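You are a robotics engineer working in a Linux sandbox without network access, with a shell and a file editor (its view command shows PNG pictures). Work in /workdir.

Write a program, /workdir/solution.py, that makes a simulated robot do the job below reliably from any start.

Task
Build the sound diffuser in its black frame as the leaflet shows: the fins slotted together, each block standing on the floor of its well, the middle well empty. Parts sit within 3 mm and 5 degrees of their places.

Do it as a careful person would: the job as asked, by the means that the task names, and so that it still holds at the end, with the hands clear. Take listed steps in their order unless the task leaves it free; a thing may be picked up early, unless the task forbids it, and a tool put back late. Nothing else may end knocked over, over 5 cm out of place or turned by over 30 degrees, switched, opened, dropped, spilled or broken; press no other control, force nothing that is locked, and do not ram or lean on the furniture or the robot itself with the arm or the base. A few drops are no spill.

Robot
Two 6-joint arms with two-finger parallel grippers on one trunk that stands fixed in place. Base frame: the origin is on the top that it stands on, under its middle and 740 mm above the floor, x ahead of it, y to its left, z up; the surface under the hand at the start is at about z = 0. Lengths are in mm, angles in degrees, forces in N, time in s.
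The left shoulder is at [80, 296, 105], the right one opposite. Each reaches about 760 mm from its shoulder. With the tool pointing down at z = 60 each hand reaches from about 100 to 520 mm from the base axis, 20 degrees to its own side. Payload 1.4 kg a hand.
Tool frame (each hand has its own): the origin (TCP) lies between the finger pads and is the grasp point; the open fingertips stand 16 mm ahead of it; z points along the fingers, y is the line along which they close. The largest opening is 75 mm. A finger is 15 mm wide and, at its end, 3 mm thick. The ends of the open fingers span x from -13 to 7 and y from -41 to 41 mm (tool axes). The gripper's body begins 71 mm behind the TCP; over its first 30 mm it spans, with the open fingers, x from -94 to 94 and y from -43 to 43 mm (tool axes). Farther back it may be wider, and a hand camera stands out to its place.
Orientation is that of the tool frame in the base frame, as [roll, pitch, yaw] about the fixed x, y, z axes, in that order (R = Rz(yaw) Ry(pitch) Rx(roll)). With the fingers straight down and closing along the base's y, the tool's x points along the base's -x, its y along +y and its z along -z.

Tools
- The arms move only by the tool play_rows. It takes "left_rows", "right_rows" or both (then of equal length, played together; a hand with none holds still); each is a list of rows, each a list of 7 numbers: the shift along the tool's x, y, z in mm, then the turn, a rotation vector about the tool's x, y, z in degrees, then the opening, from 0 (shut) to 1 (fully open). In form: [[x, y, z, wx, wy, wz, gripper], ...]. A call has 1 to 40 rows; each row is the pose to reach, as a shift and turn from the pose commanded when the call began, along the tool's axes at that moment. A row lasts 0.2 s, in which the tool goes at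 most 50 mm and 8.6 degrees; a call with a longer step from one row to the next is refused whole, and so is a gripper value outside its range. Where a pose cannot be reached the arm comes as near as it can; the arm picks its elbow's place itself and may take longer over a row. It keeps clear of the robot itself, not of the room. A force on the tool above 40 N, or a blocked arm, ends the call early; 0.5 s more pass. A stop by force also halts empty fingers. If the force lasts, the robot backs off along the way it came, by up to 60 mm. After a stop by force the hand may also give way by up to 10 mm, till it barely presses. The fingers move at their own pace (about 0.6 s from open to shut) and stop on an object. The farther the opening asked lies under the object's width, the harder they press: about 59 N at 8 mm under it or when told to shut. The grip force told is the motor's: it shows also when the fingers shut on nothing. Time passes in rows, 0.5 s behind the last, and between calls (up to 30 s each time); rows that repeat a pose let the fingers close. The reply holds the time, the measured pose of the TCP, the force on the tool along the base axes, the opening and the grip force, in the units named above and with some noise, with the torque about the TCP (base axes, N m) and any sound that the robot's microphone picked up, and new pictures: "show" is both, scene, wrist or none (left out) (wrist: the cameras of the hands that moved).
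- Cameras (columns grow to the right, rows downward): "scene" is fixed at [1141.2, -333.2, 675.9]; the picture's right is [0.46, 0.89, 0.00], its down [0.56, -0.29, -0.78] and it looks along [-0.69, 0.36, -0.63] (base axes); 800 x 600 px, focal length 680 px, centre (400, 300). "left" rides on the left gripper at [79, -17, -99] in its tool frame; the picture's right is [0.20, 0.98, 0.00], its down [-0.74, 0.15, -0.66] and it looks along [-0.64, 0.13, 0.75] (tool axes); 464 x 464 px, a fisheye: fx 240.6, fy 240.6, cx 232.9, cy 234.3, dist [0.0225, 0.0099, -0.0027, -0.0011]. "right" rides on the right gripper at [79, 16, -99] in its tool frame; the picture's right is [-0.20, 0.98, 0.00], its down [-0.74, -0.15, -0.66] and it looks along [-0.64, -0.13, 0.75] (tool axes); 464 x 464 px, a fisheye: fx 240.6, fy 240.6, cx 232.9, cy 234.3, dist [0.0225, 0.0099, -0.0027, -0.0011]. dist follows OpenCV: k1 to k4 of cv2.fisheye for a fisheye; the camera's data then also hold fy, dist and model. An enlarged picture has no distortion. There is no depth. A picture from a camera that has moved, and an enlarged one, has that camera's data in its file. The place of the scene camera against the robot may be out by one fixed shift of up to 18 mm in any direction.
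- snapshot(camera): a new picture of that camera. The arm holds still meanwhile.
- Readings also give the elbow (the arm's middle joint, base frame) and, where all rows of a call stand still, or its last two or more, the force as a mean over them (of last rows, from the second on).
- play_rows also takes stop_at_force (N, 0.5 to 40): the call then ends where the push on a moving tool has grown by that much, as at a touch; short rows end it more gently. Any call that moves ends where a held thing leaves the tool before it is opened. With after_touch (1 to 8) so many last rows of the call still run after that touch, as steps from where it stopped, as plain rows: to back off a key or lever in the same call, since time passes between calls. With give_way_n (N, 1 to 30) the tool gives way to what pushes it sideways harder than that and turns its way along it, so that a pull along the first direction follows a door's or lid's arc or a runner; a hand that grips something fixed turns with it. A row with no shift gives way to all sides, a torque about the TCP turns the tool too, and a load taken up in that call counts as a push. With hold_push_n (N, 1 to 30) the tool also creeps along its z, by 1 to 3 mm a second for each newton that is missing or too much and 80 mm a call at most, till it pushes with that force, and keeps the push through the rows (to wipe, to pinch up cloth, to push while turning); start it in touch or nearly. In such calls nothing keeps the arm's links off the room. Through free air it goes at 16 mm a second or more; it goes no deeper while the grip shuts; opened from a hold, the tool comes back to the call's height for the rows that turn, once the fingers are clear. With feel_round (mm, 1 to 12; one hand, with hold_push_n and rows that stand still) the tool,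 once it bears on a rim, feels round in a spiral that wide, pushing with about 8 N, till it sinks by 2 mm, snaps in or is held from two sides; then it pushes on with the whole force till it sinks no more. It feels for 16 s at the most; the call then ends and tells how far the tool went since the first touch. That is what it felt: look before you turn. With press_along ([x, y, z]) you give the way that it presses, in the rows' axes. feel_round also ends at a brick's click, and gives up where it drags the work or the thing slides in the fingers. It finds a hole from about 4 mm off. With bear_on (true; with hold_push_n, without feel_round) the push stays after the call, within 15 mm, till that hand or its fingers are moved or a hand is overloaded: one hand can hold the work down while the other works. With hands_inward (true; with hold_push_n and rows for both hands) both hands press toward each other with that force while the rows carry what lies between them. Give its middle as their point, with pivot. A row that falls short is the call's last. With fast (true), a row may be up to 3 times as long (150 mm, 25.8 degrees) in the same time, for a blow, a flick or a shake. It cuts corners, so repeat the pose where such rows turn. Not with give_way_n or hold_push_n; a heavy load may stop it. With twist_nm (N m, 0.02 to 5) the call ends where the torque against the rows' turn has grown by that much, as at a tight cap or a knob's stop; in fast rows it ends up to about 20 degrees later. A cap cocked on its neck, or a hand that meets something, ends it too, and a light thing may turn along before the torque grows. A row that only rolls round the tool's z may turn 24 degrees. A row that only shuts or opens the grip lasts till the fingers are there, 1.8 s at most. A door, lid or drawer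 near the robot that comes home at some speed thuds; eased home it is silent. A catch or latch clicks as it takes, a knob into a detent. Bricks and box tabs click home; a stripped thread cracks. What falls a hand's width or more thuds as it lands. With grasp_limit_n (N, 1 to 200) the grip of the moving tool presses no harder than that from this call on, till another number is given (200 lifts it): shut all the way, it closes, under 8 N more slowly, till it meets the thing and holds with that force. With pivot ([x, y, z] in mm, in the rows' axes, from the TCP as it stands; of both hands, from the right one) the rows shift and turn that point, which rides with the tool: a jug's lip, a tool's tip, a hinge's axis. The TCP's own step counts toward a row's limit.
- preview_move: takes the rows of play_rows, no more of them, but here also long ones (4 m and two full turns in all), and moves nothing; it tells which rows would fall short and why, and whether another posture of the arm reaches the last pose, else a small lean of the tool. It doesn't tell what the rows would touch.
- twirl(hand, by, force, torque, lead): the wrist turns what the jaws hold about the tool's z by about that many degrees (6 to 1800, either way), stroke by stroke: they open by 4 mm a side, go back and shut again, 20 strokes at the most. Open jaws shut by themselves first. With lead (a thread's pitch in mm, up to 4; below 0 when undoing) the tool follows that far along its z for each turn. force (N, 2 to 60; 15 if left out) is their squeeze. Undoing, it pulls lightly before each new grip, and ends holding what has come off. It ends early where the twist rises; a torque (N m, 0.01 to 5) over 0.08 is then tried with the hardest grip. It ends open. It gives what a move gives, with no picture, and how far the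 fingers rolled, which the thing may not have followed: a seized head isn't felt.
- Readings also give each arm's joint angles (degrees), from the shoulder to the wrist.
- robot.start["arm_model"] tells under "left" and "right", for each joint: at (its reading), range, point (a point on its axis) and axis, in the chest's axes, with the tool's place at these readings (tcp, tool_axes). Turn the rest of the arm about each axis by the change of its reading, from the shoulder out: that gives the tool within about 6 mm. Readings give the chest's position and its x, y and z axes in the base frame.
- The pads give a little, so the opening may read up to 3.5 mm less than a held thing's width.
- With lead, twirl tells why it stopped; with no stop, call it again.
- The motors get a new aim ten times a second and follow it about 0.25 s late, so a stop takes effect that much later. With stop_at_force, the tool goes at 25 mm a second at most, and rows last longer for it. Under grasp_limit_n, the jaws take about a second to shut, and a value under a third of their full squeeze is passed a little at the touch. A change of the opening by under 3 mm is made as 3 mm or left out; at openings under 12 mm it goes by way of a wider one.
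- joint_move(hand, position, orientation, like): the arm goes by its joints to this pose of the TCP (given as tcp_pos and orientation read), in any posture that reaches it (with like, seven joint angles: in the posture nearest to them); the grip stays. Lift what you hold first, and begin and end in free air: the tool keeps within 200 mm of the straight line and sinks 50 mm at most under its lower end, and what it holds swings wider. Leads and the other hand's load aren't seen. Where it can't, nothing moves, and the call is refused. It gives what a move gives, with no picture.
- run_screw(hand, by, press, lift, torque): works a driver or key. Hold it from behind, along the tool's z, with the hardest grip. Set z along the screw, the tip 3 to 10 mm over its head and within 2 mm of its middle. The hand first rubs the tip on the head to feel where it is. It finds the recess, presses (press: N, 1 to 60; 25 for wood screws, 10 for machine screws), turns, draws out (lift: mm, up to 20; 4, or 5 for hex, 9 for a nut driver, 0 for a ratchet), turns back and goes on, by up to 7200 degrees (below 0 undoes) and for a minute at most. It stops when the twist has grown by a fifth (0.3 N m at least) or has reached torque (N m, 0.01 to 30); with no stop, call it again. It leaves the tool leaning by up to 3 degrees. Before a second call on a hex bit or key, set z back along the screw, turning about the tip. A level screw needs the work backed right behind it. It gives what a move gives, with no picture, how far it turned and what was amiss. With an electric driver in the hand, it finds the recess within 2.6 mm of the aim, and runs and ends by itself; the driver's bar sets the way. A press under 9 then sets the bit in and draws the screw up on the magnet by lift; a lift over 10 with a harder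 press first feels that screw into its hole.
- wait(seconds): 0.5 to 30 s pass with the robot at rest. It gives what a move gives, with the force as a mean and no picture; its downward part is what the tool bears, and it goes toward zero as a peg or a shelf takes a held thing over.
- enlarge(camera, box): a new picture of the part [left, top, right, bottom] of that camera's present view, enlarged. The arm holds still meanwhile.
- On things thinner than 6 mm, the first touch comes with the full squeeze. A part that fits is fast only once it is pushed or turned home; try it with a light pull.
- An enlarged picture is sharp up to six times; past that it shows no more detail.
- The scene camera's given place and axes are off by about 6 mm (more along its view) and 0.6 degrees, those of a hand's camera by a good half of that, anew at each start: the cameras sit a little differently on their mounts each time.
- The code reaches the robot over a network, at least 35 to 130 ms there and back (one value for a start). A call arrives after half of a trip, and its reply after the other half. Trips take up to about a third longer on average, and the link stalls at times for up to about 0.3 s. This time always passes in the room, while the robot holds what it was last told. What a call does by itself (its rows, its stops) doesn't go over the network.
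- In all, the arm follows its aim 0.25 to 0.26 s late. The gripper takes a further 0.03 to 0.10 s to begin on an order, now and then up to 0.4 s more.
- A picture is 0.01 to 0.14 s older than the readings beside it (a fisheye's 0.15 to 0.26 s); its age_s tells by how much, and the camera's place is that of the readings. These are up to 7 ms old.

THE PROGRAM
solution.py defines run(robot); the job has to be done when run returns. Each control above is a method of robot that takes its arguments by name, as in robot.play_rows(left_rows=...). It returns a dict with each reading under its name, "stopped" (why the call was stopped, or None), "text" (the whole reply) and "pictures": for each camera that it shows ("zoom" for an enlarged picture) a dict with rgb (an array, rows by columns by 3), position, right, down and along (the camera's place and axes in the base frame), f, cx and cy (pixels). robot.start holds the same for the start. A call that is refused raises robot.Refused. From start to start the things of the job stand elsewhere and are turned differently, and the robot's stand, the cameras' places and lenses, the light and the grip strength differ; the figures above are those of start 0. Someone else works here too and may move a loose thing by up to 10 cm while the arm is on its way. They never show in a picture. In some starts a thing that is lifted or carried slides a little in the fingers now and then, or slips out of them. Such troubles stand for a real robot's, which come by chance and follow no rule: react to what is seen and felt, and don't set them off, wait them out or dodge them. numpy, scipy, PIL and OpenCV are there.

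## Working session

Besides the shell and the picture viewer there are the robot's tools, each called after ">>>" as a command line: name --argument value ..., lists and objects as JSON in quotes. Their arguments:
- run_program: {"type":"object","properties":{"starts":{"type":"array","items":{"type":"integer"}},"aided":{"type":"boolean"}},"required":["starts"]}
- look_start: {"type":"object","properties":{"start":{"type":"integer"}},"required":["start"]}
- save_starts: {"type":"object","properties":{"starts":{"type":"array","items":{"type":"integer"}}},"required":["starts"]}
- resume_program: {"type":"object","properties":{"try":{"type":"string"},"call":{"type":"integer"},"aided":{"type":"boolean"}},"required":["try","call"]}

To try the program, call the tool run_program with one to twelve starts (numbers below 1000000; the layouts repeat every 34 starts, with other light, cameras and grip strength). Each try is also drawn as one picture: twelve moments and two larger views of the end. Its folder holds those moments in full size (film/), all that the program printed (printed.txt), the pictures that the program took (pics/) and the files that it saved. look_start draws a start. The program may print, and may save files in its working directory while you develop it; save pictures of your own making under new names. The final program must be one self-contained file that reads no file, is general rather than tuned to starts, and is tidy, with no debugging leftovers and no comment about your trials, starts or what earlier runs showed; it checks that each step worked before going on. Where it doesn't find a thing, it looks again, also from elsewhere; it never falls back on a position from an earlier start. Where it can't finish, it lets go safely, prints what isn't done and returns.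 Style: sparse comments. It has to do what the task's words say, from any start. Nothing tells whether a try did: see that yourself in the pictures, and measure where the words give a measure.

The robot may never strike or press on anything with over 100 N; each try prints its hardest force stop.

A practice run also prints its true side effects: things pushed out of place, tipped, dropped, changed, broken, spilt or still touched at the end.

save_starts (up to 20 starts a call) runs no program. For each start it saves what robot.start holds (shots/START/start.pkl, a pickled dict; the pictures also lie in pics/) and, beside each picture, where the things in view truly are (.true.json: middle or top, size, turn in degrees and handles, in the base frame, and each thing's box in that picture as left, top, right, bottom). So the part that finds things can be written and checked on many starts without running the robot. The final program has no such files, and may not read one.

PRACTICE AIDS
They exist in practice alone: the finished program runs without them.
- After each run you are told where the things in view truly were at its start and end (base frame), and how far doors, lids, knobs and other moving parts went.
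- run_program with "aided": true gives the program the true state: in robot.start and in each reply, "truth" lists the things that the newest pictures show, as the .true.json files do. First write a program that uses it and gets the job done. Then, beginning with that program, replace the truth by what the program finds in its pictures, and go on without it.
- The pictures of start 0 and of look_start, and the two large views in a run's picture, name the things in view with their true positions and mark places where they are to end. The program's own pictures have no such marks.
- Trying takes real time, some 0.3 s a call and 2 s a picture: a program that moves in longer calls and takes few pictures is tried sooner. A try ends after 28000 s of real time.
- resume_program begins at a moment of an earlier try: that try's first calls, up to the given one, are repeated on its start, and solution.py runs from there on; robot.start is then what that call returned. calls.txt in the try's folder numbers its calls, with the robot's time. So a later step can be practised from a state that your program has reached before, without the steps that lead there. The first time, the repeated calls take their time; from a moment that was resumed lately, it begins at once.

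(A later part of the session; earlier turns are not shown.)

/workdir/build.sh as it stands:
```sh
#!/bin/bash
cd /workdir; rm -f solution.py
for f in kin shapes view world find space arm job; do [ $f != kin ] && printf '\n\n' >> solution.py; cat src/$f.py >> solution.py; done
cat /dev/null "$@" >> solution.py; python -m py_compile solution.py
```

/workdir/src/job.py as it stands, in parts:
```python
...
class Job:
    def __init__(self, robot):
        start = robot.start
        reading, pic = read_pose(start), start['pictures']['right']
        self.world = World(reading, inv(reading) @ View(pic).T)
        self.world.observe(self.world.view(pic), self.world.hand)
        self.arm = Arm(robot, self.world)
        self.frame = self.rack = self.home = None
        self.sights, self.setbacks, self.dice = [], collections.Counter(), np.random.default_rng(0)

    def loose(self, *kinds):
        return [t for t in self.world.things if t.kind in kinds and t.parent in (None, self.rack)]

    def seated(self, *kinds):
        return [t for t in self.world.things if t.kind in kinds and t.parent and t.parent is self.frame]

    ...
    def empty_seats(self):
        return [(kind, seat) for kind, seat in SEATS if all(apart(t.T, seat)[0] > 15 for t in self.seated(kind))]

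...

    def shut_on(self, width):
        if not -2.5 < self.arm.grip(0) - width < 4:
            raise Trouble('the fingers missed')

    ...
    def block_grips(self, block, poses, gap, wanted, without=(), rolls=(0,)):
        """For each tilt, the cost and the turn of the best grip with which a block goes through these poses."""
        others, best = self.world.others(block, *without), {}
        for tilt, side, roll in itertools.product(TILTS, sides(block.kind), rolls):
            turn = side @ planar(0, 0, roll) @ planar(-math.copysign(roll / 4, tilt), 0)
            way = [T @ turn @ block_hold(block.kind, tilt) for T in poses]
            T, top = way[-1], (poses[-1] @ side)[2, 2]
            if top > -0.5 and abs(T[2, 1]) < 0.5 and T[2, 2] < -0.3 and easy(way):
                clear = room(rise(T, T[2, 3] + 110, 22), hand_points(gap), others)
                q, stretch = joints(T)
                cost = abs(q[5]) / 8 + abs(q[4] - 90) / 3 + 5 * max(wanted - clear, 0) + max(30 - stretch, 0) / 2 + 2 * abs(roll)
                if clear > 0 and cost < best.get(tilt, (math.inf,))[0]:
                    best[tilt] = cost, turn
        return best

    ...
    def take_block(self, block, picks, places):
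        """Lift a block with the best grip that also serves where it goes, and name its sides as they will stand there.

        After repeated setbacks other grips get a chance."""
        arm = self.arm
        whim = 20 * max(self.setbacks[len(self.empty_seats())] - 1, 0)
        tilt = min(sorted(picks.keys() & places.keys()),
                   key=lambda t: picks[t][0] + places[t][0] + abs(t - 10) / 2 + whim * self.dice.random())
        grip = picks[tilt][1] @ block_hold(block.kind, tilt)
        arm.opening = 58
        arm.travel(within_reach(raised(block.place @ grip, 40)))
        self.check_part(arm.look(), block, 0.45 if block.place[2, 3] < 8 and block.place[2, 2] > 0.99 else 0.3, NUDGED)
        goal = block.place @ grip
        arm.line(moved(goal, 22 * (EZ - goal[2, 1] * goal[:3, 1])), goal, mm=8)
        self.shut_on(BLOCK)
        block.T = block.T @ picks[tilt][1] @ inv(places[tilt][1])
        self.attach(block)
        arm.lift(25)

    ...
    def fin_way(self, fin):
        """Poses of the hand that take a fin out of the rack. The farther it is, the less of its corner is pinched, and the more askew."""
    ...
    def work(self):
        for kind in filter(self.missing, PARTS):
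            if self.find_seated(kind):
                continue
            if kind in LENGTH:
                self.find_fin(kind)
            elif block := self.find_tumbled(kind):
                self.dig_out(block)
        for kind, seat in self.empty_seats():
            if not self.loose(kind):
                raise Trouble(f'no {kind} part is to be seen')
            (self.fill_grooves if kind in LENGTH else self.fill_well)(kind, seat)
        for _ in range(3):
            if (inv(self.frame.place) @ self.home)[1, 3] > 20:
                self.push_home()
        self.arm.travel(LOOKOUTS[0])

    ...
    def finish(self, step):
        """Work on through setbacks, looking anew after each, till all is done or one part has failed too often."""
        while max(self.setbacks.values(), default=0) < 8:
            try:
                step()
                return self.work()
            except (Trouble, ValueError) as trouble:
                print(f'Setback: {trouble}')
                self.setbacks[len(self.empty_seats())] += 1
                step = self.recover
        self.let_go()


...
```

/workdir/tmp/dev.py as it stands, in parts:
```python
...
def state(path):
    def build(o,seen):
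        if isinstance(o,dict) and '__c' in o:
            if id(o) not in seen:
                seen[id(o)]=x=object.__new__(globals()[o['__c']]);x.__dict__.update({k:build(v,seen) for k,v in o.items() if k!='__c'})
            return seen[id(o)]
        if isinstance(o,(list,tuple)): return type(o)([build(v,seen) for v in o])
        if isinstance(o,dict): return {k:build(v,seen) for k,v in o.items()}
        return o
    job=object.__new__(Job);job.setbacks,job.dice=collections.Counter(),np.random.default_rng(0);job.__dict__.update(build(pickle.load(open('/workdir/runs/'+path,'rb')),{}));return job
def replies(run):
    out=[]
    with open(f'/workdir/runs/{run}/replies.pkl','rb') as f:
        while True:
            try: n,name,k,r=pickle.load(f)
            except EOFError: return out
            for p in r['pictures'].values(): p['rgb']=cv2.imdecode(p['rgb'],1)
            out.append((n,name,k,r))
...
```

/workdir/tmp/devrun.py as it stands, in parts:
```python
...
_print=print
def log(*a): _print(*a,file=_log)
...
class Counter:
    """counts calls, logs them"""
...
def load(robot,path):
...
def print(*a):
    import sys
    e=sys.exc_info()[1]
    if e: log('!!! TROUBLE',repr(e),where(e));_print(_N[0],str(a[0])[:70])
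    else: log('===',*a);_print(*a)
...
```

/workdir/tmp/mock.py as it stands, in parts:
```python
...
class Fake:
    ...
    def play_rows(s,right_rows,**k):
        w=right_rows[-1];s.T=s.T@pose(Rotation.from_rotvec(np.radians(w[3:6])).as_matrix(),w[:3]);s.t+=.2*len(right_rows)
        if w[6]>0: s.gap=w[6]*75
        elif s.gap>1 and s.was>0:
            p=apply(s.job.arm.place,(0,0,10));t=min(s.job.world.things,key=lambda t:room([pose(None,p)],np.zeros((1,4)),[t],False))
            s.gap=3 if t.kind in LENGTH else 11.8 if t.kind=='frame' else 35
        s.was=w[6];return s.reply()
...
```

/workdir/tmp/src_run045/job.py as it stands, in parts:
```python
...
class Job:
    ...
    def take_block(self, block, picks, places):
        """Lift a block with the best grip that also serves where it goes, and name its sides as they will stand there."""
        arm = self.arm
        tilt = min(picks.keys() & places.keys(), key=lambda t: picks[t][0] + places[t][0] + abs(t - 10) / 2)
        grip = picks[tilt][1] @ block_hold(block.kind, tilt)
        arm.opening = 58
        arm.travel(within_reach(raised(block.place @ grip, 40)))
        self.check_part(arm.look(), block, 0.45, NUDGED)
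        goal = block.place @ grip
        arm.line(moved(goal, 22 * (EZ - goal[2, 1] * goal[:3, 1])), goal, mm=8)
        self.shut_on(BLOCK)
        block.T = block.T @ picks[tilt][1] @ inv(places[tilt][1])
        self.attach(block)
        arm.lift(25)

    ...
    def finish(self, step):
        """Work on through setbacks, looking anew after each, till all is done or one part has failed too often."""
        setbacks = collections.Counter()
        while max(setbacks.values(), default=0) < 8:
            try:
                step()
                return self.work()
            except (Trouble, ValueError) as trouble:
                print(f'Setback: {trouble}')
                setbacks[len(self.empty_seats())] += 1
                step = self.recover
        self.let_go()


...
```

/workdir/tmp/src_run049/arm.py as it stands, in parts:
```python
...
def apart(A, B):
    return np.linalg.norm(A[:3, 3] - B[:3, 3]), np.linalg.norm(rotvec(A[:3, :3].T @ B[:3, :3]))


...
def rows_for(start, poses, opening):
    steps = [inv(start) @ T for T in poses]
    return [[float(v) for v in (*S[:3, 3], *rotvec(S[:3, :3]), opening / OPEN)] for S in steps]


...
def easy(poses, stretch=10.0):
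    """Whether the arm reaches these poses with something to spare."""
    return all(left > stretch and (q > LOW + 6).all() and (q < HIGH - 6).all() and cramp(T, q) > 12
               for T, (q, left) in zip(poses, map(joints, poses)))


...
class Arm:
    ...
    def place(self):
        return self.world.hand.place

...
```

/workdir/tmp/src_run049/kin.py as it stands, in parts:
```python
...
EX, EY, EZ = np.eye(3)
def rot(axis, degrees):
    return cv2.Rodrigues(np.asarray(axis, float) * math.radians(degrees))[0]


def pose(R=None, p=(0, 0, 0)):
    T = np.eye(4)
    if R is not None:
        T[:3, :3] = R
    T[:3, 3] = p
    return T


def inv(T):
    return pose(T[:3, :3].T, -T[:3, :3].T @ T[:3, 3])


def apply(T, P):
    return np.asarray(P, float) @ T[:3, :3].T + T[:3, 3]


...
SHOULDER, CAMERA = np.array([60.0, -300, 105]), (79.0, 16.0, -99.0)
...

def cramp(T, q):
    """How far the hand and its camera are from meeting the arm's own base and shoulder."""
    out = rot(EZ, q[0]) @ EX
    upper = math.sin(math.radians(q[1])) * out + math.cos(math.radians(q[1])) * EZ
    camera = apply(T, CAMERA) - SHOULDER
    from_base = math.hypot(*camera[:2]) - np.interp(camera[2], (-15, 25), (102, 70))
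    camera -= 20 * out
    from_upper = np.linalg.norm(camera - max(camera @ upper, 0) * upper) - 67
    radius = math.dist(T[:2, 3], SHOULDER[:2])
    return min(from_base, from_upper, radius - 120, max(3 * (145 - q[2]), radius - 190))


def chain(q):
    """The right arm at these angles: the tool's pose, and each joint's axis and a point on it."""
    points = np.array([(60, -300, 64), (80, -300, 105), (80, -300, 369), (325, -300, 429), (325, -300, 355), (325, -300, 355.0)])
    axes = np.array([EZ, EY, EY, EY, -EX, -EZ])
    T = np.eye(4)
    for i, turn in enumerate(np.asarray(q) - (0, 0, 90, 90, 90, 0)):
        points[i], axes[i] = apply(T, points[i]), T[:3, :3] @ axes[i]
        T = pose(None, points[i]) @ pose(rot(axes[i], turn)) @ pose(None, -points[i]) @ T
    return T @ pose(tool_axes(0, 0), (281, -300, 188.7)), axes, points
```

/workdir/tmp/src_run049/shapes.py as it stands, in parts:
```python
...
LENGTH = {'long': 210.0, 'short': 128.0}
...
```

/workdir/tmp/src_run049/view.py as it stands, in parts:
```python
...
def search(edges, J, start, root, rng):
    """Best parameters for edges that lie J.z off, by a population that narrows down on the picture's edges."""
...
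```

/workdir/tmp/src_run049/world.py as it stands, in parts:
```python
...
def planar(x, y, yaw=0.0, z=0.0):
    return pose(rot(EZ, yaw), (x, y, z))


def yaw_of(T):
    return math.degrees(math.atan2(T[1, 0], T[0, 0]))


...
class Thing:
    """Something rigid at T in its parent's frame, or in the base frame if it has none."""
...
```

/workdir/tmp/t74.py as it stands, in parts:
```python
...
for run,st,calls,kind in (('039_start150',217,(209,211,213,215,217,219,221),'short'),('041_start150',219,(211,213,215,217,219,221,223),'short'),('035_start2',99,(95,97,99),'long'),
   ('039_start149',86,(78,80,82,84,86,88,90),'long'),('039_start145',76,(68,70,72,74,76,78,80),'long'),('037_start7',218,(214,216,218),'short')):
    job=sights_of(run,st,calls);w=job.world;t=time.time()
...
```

View /workdir/tmp/a.jpg

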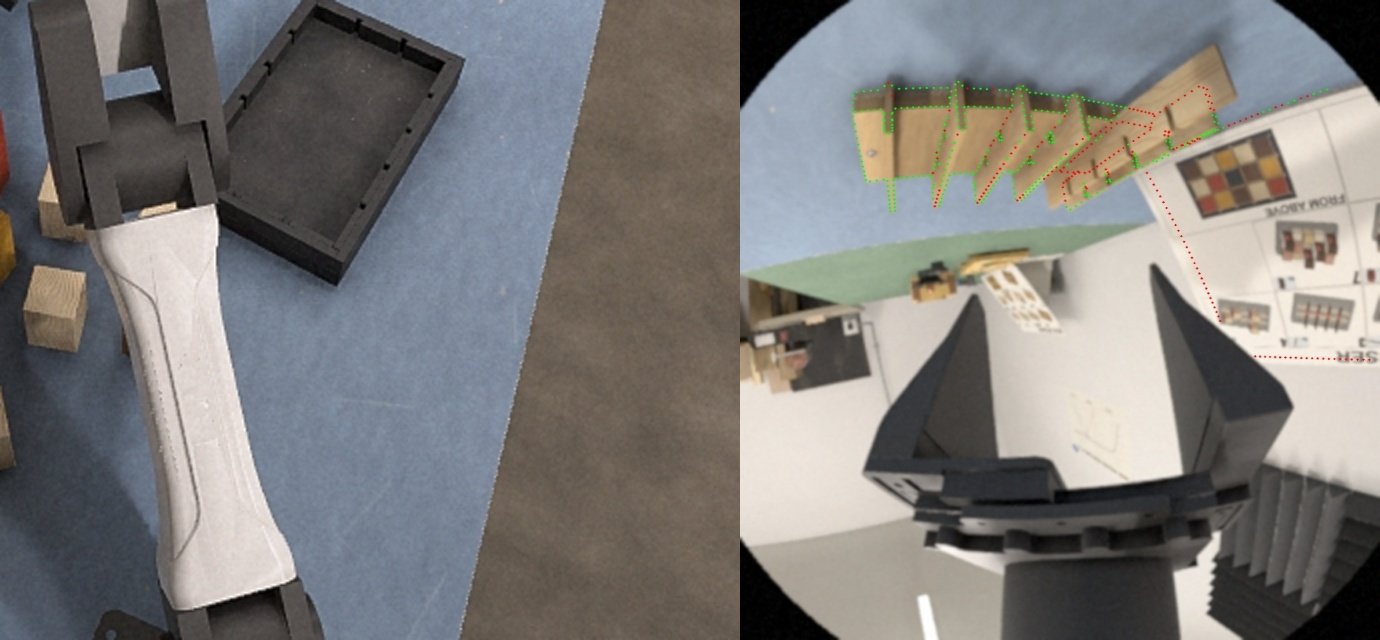

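```bash
cd /workdir && cat > tmp/t93.py <<'E'
import glob,re,os
import numpy as np
num=r'\[\s*(\S+)\s+(\S+)\s+([^\s\]]+)\s*\]'
for d in sorted(glob.glob('/workdir/runs/0[345]*_start*')):
    r=int(os.path.basename(d)[:3])
    if r not in(38,39,45,46,49,51) or not os.path.exists(d+'/log.txt'): continue
    L=open(d+'/log.txt').read().split('\n');out=[];n=''
    for i,l in enumerate(L):
        if l.startswith('#'): n=l.split()[0]
        if l.startswith('#') and 'left the tool' in l: out.append(n+':SLIP')
        m=re.match(r'\s+fit (\w+)\? q(\S+) n\d+ '+num+' '+num,l)
        if m and i+1<len(L) and L[i+1].startswith('   REL'):
            q0=float(re.search(r' q(\S+)',L[i-1]).group(1))
            if float(m.group(2))-q0>.12: out.append(f"{n}:{m.group(1)}({','.join(f'{float(x):.0f}' for x in m.groups()[2:])})")
    if out: print(os.path.basename(d)[:3],d.split('start')[-1],' '.join(out[:7]))
E
python tmp/t93.py; cat > tmp/t94.py <<'E'
exec(open('/workdir/tmp/dev.py').read())
for p in ('051_start189','046_start168','049_start175'):
    job=state(p+'/state009.pkl');print(p,job.rack.place[:3,3])
    for fin in sorted(job.loose(*LENGTH),key=lambda f:f.place[1,3]):
        o=[]
        for pull in (0,20,35):
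            f=Thing(fin.kind,fin.place@planar(-pull,0));T=job.fin_way(f)[0];tip=apply(inv(f.place)@T,(0,0,16))
            o.append(f'in {tip[0]+LENGTH[f.kind]/2:.0f} down {34-tip[2]:.0f} skew {math.degrees(math.atan2(T[1,2],T[0,2]))-yaw_of(f.place):.0f} tilt {math.degrees(math.acos(-T[2,2])):.0f}')
        print('  ',fin.kind,' | '.join(o))
E
python tmp/t94.py
```

```text
038 122 #257:maple(1,0,1,-1,-3,-0)
038 124 #172:maple(2,-0,-11,-0,-0,-0) #368:walnut(0,-0,0,-0,-0,-0)
038 125 #419:walnut(0,0,25,0,2,-0) #425:walnut(-10,1,-11,1,5,-0) #427:walnut(-2,0,-10,0,1,-0) #431:walnut(-5,1,-3,1,4,-0) #458:walnut(0,-0,25,0,1,0) #464:walnut(-11,2,-9,1,8,-0) #470:walnut(-8,2,3,1,5,0)
038 126 #401:walnut(1,-0,25,0,1,-0) #407:walnut(-19,3,-6,2,15,0) #409:walnut(-2,0,-7,0,2,1) #413:walnut(-3,1,-10,0,1,0)
038 128 #188:maple(-1,0,0,-0,-2,0)
038 130 #212:maple(-1,0,1,-0,-2,-0)
038 131 #281:SLIP
038 132 #185:maple(-1,0,1,-0,-2,0) #366:walnut(-15,3,1,2,8,-0) #372:walnut(-17,3,3,1,2,-0)
038 134 #304:bamboo(1,-0,16,0,-1,0) #308:bamboo(-1,2,-15,0,1,0) #370:walnut(1,0,18,0,1,-0) #374:walnut(-1,0,0,-0,-0,0) #376:walnut(-7,0,-5,0,4,0) #378:walnut(-6,1,-5,1,7,0) #409:walnut(-0,-0,16,0,1,0)
039 138 #308:SLIP
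039 139 #315:SLIP
039 143 #298:SLIP
039 146 #260:bamboo(1,0,-3,-0,-2,-0) #273:SLIP #1135:SLIP #1224:SLIP #1390:SLIP #1456:SLIP #1912:SLIP
039 147 #219:maple(4,-1,1,-1,-5,0)
039 149 #71:SLIP
045 151 #260:bamboo(-2,1,0,1,5,-0)
045 153 #249:SLIP
045 158 #175:maple(-1,0,0,-0,-2,0)
045 159 #213:maple(1,-0,0,-0,-1,-0)
045 160 #189:maple(0,-0,0,-0,-2,0)
045 161 #190:maple(-1,0,0,-0,-2,0)
045 179 #25:SLIP #210:maple(-1,0,-1,-0,-2,0)
046 162 #15:SLIP #252:maple(1,-0,1,-0,-2,-0)
046 164 #229:maple(-6,1,-0,-0,-1,-0)
046 166 #185:maple(-1,0,0,-0,-2,0) #366:walnut(-15,3,-2,2,8,0) #372:walnut(-10,1,0,2,8,-0)
046 168 #81:SLIP #392:SLIP
046 169 #75:long(-3,0,0,1,7,0)
046 171 #329:SLIP #360:SLIP
046 172 #212:maple(-0,-0,-9,-0,-1,0) #345:SLIP
046 173 #202:maple(2,-0,0,-0,-2,0)
046 174 #222:maple(2,-0,0,-0,-2,-0)
049 175 #242:maple(1,-0,0,-0,-2,-0)
049 177 #261:SLIP
049 180 #203:maple(-1,0,0,-0,-2,-0) #218:maple(1,-0,0,-1,-4,0)
049 181 #200:maple(1,-0,0,-0,-2,-0)
049 182 #333:SLIP
049 184 #201:maple(-1,0,1,-0,-2,-0) #241:SLIP #306:bamboo(2,-0,-3,-0,-2,-0)
049 186 #331:SLIP
049 187 #264:maple(-1,0,0,-0,-2,0)
051 189 #23:SLIP #68:long(-4,1,-0,1,7,0)
051 190 #187:maple(-2,0,-0,-0,-2,0) #197:SLIP #379:SLIP
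051 192 #192:maple(-0,-0,0,-0,-2,0)
051 193 #209:maple(-0,-0,-0,-0,-2,0) #277:SLIP
051 195 #43:long(-4,0,-0,1,7,0) #190:maple(-1,0,0,-0,-2,0) #205:maple(2,-0,1,-0,-3,-0)
051 196 #240:SLIP #302:bamboo(-13,3,-2,1,7,1) #344:SLIP
051 197 #258:maple(0,0,1,-0,-2,-0)
051 198 #231:maple(-0,-0,0,-0,-2,0)
051_start189 [764.9 -19.5   0. ]
   short in 20 down 15 skew 0 tilt 53 | in 20 down 15 skew -0 tilt 52 | in 20 down 15 skew -0 tilt 52
   short in 20 down 15 skew 0 tilt 57 | in 20 down 15 skew -0 tilt 52 | in 20 down 15 skew -0 tilt 52
   short in 14 down 11 skew 4 tilt 58 | in 20 down 15 skew 0 tilt 56 | in 20 down 15 skew 0 tilt 53
   short in 11 down 9 skew 12 tilt 59 | in 14 down 11 skew 4 tilt 58 | in 17 down 13 skew -0 tilt 57
   long in 14 down 11 skew 4 tilt 59 | in 17 down 13 skew -0 tilt 57 | in 20 down 15 skew -0 tilt 54
   long in 10 down 9 skew 15 tilt 60 | in 11 down 9 skew 7 tilt 59 | in 14 down 11 skew 4 tilt 57
046_start168 [771.78 -16.48   0.  ]
   short in 20 down 15 skew -0 tilt 55 | in 20 down 15 skew 0 tilt 52 | in 20 down 15 skew 0 tilt 52
   short in 14 down 11 skew 0 tilt 57 | in 20 down 15 skew 0 tilt 54 | in 20 down 15 skew 0 tilt 52
   short in 14 down 11 skew 7 tilt 59 | in 17 down 13 skew 0 tilt 58 | in 20 down 15 skew -0 tilt 55
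   short in 10 down 9 skew 17 tilt 60 | in 14 down 11 skew 7 tilt 59 | in 14 down 11 skew 0 tilt 59
   long in 11 down 9 skew 7 tilt 59 | in 14 down 11 skew 4 tilt 56 | in 20 down 15 skew -0 tilt 57
   long in 10 down 8 skew 20 tilt 60 | in 11 down 9 skew 9 tilt 60 | in 14 down 11 skew 7 tilt 58
049_start175 [764.58 -21.34   0.  ]
   short in 20 down 15 skew 0 tilt 53 | in 20 down 15 skew 0 tilt 52 | in 20 down 15 skew 0 tilt 52
   short in 20 down 15 skew -0 tilt 56 | in 20 down 15 skew 0 tilt 52 | in 20 down 15 skew 0 tilt 52
   short in 14 down 11 skew 4 tilt 58 | in 20 down 15 skew -0 tilt 56 | in 20 down 15 skew 0 tilt 53
   short in 11 down 9 skew 12 tilt 59 | in 14 down 11 skew 4 tilt 58 | in 17 down 13 skew -0 tilt 58
   long in 14 down 11 skew 7 tilt 58 | in 17 down 13 skew -0 tilt 58 | in 20 down 15 skew 0 tilt 55
   long in 10 down 9 skew 15 tilt 60 | in 11 down 9 skew 7 tilt 59 | in 14 down 11 skew 4 tilt 58
```

```bash
cd /workdir && cat > tmp/res.py <<'F'


def main(robot):
    rec=[]
    with open('/workdir/runs/051_start189/replies.pkl','rb') as f:
        while True:
            try: rec.append(pickle.load(f))
            except EOFError: break
    rows=[k for n,name,k,r in rec if n==23][0]['right_rows']
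    P=[pose(Rotation.from_rotvec(np.radians(w[3:6])).as_matrix(),w[:3]) for w in rows]
    last=np.eye(4)
    for a,b in ((0,0),(0,4),(4,7),(7,10),(10,13),(13,17)):
        part=P[a:b] or [last]
        r=robot.play_rows(right_rows=rows_for(last,part,0),show='both');last=part[-1]
        _print(b,r['right_tcp_pos'],r['right_finger_gap'],r['stopped'])
        if r['stopped']: break
F
./build.sh tmp/devrun.py tmp/res.py; echo ok
```

```text
ok
```

>>> resume_program --try "051_start189" --call 22

```text
start 189: the program ran to its end; ended at 54 s after 6 calls; force stops 0; side effects: df long1 is still touched; picture: runs/052_start189/film.png
truly, at the start (base frame, mm): diffuser frame middle [504.0, -17.0, 18.0], turned 11.0 degrees; long fin middle [760.0, 37.0, 22.0], turned 0.0 degrees; long fin middle [760.0, 75.0, 22.0], turned 0.0 degrees; short fin middle [760.0, -115.0, 22.0], turned 0.0 degrees; short fin middle [760.0, -77.0, 22.0], turned 0.0 degrees; short fin middle [760.0, -39.0, 22.0], turned 0.0 degrees; short fin middle [760.0, -1.0, 22.0], turned 0.0 degrees; maple diffuser block middle [340.0, -141.0, 25.0], turned -12.0 degrees; maple diffuser block middle [254.0, -92.0, 25.0], turned 12.0 degrees; maple diffuser block middle [154.0, -85.0, 25.0], turned 37.0 degrees; maple diffuser block middle [338.0, -63.0, 25.0], turned 12.0 degrees; bamboo diffuser block middle [267.0, -164.0, 34.0], turned -10.0 degrees; bamboo diffuser block middle [272.0, -22.0, 34.0], turned -10.0 degrees; bamboo diffuser block middle [84.0, -72.0, 34.0], turned -23.0 degrees; padauk diffuser block middle [337.0, 14.0, 43.0], turned 3.0 degrees; padauk diffuser block middle [259.0, 38.0, 43.0], turned 7.0 degrees
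truly, at the end (base frame, mm): diffuser frame middle [484.0, -216.0, 18.0], turned -10.0 degrees; long fin middle [712.0, 36.0, 51.0], turned 0.0 degrees; long fin middle [760.0, 75.0, 22.0], turned 0.0 degrees; short fin middle [760.0, -115.0, 22.0], turned 0.0 degrees; short fin middle [760.0, -77.0, 22.0], turned 0.0 degrees; short fin middle [760.0, -39.0, 22.0], turned 0.0 degrees; short fin middle [760.0, -1.0, 22.0], turned 0.0 degrees; maple diffuser block middle [340.0, -141.0, 25.0], turned -12.0 degrees; maple diffuser block middle [254.0, -92.0, 25.0], turned 12.0 degrees; maple diffuser block middle [154.0, -85.0, 25.0], turned 37.0 degrees; maple diffuser block middle [338.0, -63.0, 25.0], turned 12.0 degrees; bamboo diffuser block middle [272.0, -22.0, 34.0], turned -10.0 degrees; bamboo diffuser block middle [84.0, -72.0, 34.0], turned -23.0 degrees; padauk diffuser block middle [337.0, 14.0, 43.0], turned 3.0 degrees; padauk diffuser block middle [259.0, 38.0, 43.0], turned 7.0 degrees; padauk diffuser block middle [193.0, 14.0, 43.0], turned 0.0 degrees
0 [662.1, 30.1, 36.3] 3.4 None
4 [651.3, 33.3, 40.1] 3.0 None
7 [634.4, 35.2, 40.3] 3.0 None
10 [628.1, 32.2, 52.0] 3.0 None
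13 [622.3, 33.2, 63.1] 3.0 None
17 [613.9, 34.6, 85.3] 2.7 None
```

```bash
cd /workdir && ls runs/052_start189/pics/*.png | tr '\n' ' '; python - <<'E'
import cv2,glob,numpy as np
F=sorted(glob.glob('/workdir/runs/052_start189/pics/*right.png'))[-6:]
S=sorted(glob.glob('/workdir/runs/052_start189/pics/*scene.png'))[-6:]
ims=[cv2.resize((255*(cv2.imread(f)[110:290,130:310]/255.)**.7).astype(np.uint8),(450,450),interpolation=cv2.INTER_CUBIC) for f in F]
cv2.imwrite('/workdir/tmp/a.jpg',np.vstack([np.hstack(ims[:3]),np.hstack(ims[3:])]))
E
```

```text
runs/052_start189/pics/031_right.png runs/052_start189/pics/031_scene.png runs/052_start189/pics/032_right.png runs/052_start189/pics/032_scene.png runs/052_start189/pics/033_right.png runs/052_start189/pics/033_scene.png runs/052_start189/pics/034_right.png runs/052_start189/pics/034_scene.png runs/052_start189/pics/035_right.png runs/052_start189/pics/035_scene.png runs/052_start189/pics/036_right.png runs/052_start189/pics/036_scene.png 
```

View /workdir/tmp/a.jpg

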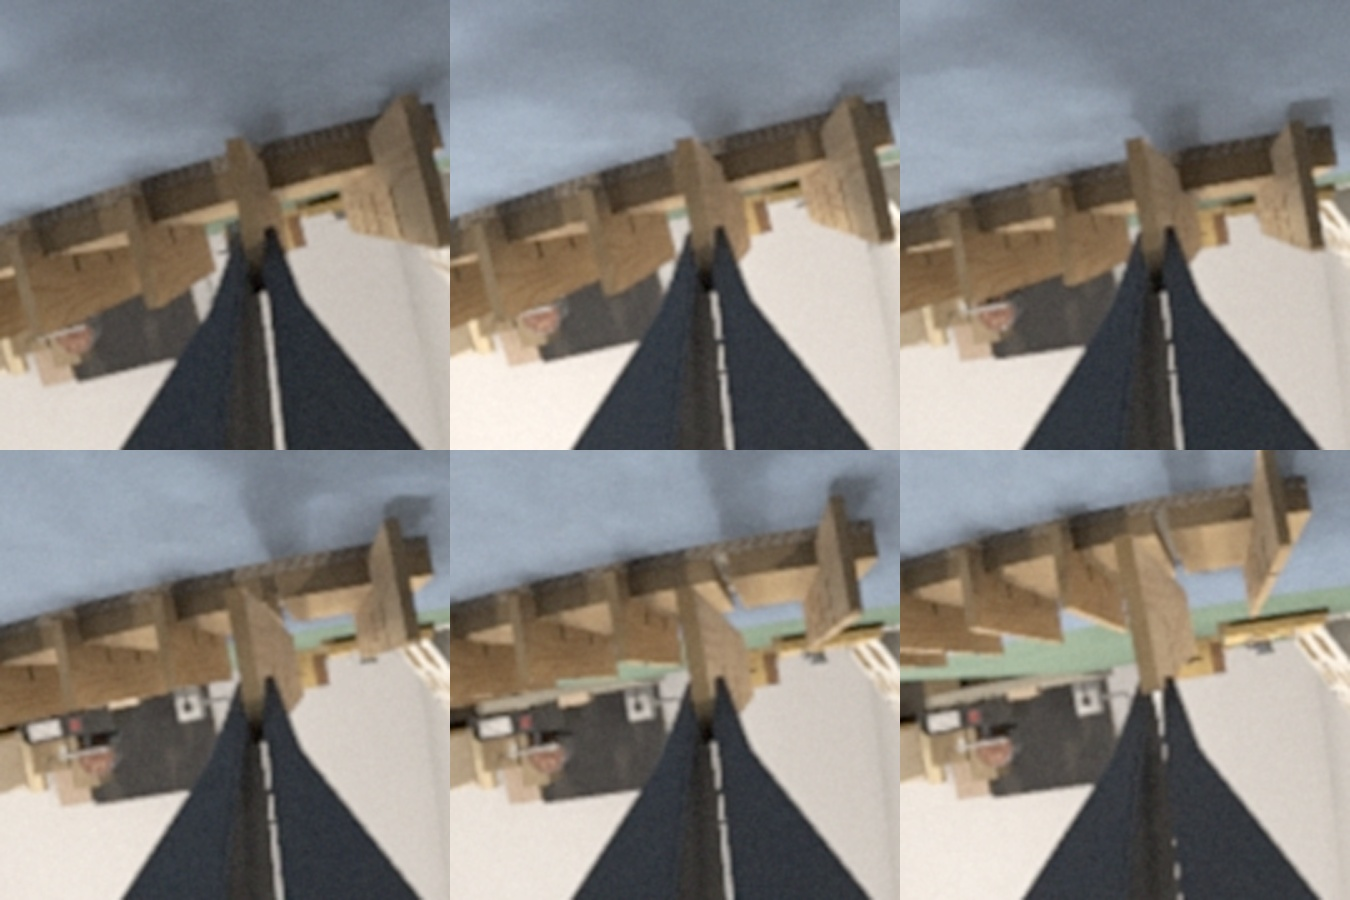

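```bash
cd /workdir && for x in "046_start169 75" "051_start195 43"; do set -- $x; sed -n "/^#$(($2-4)) /,/^#$(($2+7)) /p" runs/$1/log.txt | grep "REL\|fit long\|^#.*look\|===" | sed 's/  */ /g' | cut -c1-100; echo; done; python - <<'E'
exec(open('/workdir/tmp/dev.py').read())
for run,c in (('037_start7',207),('039_start149',71),('046_start168',81)):
    R={n:r for n,name,k,r in replies(run) if 'right_tcp_pos' in r}
    print(run,[(n,R[n]['right_tcp_pos'],R[n]['right_finger_gap']) for n in (c-2,c-1,c)])
E
```

```text
#71 look at [ 486.13 -193.12 92.44]
 fit long q0.65 n153 [-0.08 0.02 -0.16] [-0.09 -0.25 -0.23]
 fit long? q0.66 n157 [ 0.83 -0.15 -0.17] [-0.21 -1.42 -0.01]
 REL near [-1.05 -2.44 32.09] far [-1.31 -2.12 42.61] roll -0.23
#73 look at [ 487.51 -192.44 81.98]
 fit long q0.65 n153 [0.01 0.01 0.14] [0.06 0.09 0.14]
 fit long? q0.66 n153 [-0.33 0.06 0.04] [0.12 0.66 0.04]
 REL near [ 1.6 -1.22 19.68] far [ 0.96 -1.39 36.08] roll 0.96
#75 look at [ 486.42 -191.25 63.97]
 fit long q0.38 n157 [-0.56 -0.35 0.34] [0.38 0.19 0.94]
 fit long? q0.62 n160 [-3.47 0.45 0.01] [1.24 7.08 0.18]
 REL near [-4.26 -0.38 20.73] far [-5.44 0.07 -1.51] roll 1.05
#77 look at [ 487.22 -192.52 93.58]
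 fit long q0.63 n160 [ 0.1 -0.1 -0.01] [-0.03 -0.18 0.04]
 fit long? q0.63 n160 [ 0.22 -0.11 0.09] [-0.06 -0.36 0.07]
 REL near [ 1.38 -0.96 32.87] far [ 1.06 -2. 44.46] roll 0.43
#79 look at [ 487.47 -190.78 65.72]
 fit long q0.63 n160 [-0.03 -0.08 0.06] [-0.06 -0.09 -0. ]
 fit long? q0.63 n160 [ 0.07 -0.1 0.09] [-0.08 -0.22 0.03]
 REL near [1.91 0.41 5.94] far [ 1.62 0.13 17.04] roll 0.09
#81 look at [ 486.05 -189.84 56.34]
 fit long q0.61 n162 [-0.04 -0.02 0.07] [0.13 0.22 0.11]
 fit long? q0.61 n162 [-0.49 0.04 0.02] [0.16 0.72 0. ]
 REL near [-0.95 0.2 0.88] far [-0.97 0.28 3.97] roll 0.08
=== release ('long', array([ 490.31, -190.81, 20.43])) [ 0. 20.5 18. ]

#39 look at [ 471.04 -203.16 89.97]
 fit long q0.69 n149 [-0.23 0.12 0.34] [0.15 0.42 0.07]
 fit long? q0.72 n148 [-1.06 0.25 0.2 ] [ 0.31 1.86 -0.15]
 REL near [ 1.15 -3.46 29.95] far [ 0.94 -4.38 39.2 ] roll 0.04
#41 look at [ 470.32 -201.1 72.62]
 fit long q0.66 n149 [-0.31 0.11 0.3 ] [0.18 0.26 0.25]
 fit long? q0.72 n146 [-1.58 0.3 0. ] [ 0.48 2.95 -0.16]
 REL near [ 1.06 -2.64 13.16] far [ 0.71 -1.9 25.27] roll 0.11
#43 look at [ 472.18 -199.64 62.74]
 fit long q0.49 n150 [-0.32 -0.26 0.08] [0.36 0.23 0.85]
 fit long? q0.68 n158 [-3.69 0.5 -0.12] [1.12 7.34 0.03]
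 REL near [-1.16 -2.13 18.88] far [-2.04 0.63 -0.18] roll 0.51
#45 look at [ 470.04 -198.3 89.34]
 fit long q0.70 n152 [ 0.02 -0.05 0.01] [-0.12 -0.16 -0.14]
 fit long? q0.70 n152 [ 0.08 -0.04 0.17] [-0.14 -0.36 -0.12]
 REL near [ 0.66 0.62 29.02] far [ 0.42 1.48 39.05] roll 0.28
#47 look at [ 469.99 -198.74 66.09]
 fit long q0.69 n150 [-0.01 -0.04 0.06] [-0.08 -0.09 -0.16]
 fit long? q0.69 n149 [ 0.04 -0.04 0.08] [-0.09 -0.18 -0.14]
 REL near [1.91 0.2 7.27] far [ 1.59 -0.14 18.77] roll -0.01
#49 look at [ 469.88 -198.45 54.41]
 fit long q0.70 n150 [0.04 0. 0.06] [ 0.05 0.09 -0.1 ]
 fit long? q0.71 n150 [-0.08 0.03 0.05] [ 0.08 0.29 -0.14]
 REL near [-0.06 -0.15 -0.65] far [-0.08 0.23 2.34] roll -0.23
=== release ('long', array([ 475.86, -199.83, 18.84])) [ 0. 20.5 18. ]

037_start7 [(205, [703.0, -8.3, 25.5], 23.8), (206, [703.8, -9.3, 25.4], 5.6), (207, [673.9, -11.4, 17.9], 0.0)]
039_start149 [(69, [653.1, 72.0, 44.8], 23.8), (70, [653.8, 69.4, 44.5], 3.7), (71, [623.1, 70.0, 41.0], 0.0)]
046_start168 [(79, [660.3, 65.0, 28.4], 24.0), (80, [659.8, 63.7, 24.4], 4.8), (81, [613.4, 64.4, 30.9], 0.0)]
```

```bash
cd /workdir
python - <<'E'
p='src/kin.py';s=open(p).read()
old=s[s.index('def cramp'):s.index('def chain')]
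new='''def cramp(T, q):
    """How far the hand and its camera are from meeting the arm's own foot and shoulder."""
    out = rot(EZ, q[0]) @ EX
    upper = math.sin(math.radians(q[1])) * out + math.cos(math.radians(q[1])) * EZ
    camera = apply(T, CAMERA)
    from_foot = np.linalg.norm(camera - np.clip(camera, (20, -400, 0), (100, -200, 20))) - 52
    camera -= SHOULDER + 20 * out
    from_upper = np.linalg.norm(camera - max(camera @ upper, 0) * upper) - 67
    radius = math.dist(T[:2, 3], SHOULDER[:2])
    return min(from_foot, from_upper, radius - 120, max(3 * (145 - q[2]), radius - 190))


'''
s=s.replace(old,new);open(p,'w').write(s)

p='src/job.py';s=open(p).read()
def rep(a,b):
    global s
    assert s.count(a)==1,(s.count(a),a)
    s=s.replace(a,b)
rep("self.sights, self.setbacks, self.dice = [], collections.Counter(), np.random.default_rng(0)","self.sights, self.tried = [], []")
rep('''        whim = 20 * max(self.setbacks[len(self.empty_seats())] - 1, 0)
        tilt = min(sorted(picks.keys() & places.keys()),
                   key=lambda t: picks[t][0] + places[t][0] + abs(t - 10) / 2 + whim * self.dice.random())
''','''        tilt = min(picks.keys() & places.keys(), key=lambda t: picks[t][0] + places[t][0] + abs(t - 10) / 2)
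''')
rep('''and name its sides as they will stand there.

        After repeated setbacks other grips get a chance."""''','''and name its sides as they will stand there."""''')
rep("        while max(self.setbacks.values(), default=0) < 8:","        setbacks = collections.Counter()\n        while max(setbacks.values(), default=0) < 8:")
rep("self.setbacks[len","setbacks[len")
rep('''        arm.opening = 58
''','''        self.tried.append(block.place @ grip)
        arm.opening = 58
''')
rep("T[2, 2] < -0.3 and easy(way):","T[2, 2] < -0.3 and easy(way) and not self.failed_twice(T):")
rep('''    def shut_on(self, width):''','''    def failed_twice(self, T):
        """Whether the hand has gripped twice near this pose since the last part was seated."""
        return sum(mm < 15 and degrees < 12 for mm, degrees in (apart(T, old) for old in self.tried)) > 1

    def shut_on(self, width):''')
rep('''            (self.fill_grooves if kind in LENGTH else self.fill_well)(kind, seat)
''','''            (self.fill_grooves if kind in LENGTH else self.fill_well)(kind, seat)
            self.tried = []
''')
open(p,'w').write(s)
for p in ('tmp/devrun.py','tmp/dev.py'):
    s=open(p).read()
    s=s.replace("job.setbacks,job.dice=collections.Counter(),np.random.default_rng(0)","job.tried=[]")
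    open(p,'w').write(s)
E
ls runs/051_start196/state37*; python tmp/mock.py 051_start196/state38{3,2,1,0}.pkl 2>&1 | tail -2; ls runs/051_start196/state3[78]*
```

```text
runs/051_start196/state370.pkl
runs/051_start196/state373.pkl
  File "<string>", line 40, in state
FileNotFoundError: [Errno 2] No such file or directory: '/workdir/runs/051_start196/state382.pkl'
runs/051_start196/state370.pkl
runs/051_start196/state373.pkl
runs/051_start196/state383.pkl
runs/051_start196/state386.pkl
```

```bash
cd /workdir && cat build.sh && wc -l src/*.py
```

```text
#!/bin/bash
cd /workdir; rm -f solution.py
for f in kin shapes view world find space arm job; do [ $f != kin ] && printf '\n\n' >> solution.py; cat src/$f.py >> solution.py; done
cat /dev/null "$@" >> solution.py; python -m py_compile solution.py
  201 src/arm.py
   80 src/find.py
  701 src/job.py
   91 src/kin.py
   86 src/shapes.py
   61 src/space.py
  229 src/view.py
  235 src/world.py
 1684 total
```

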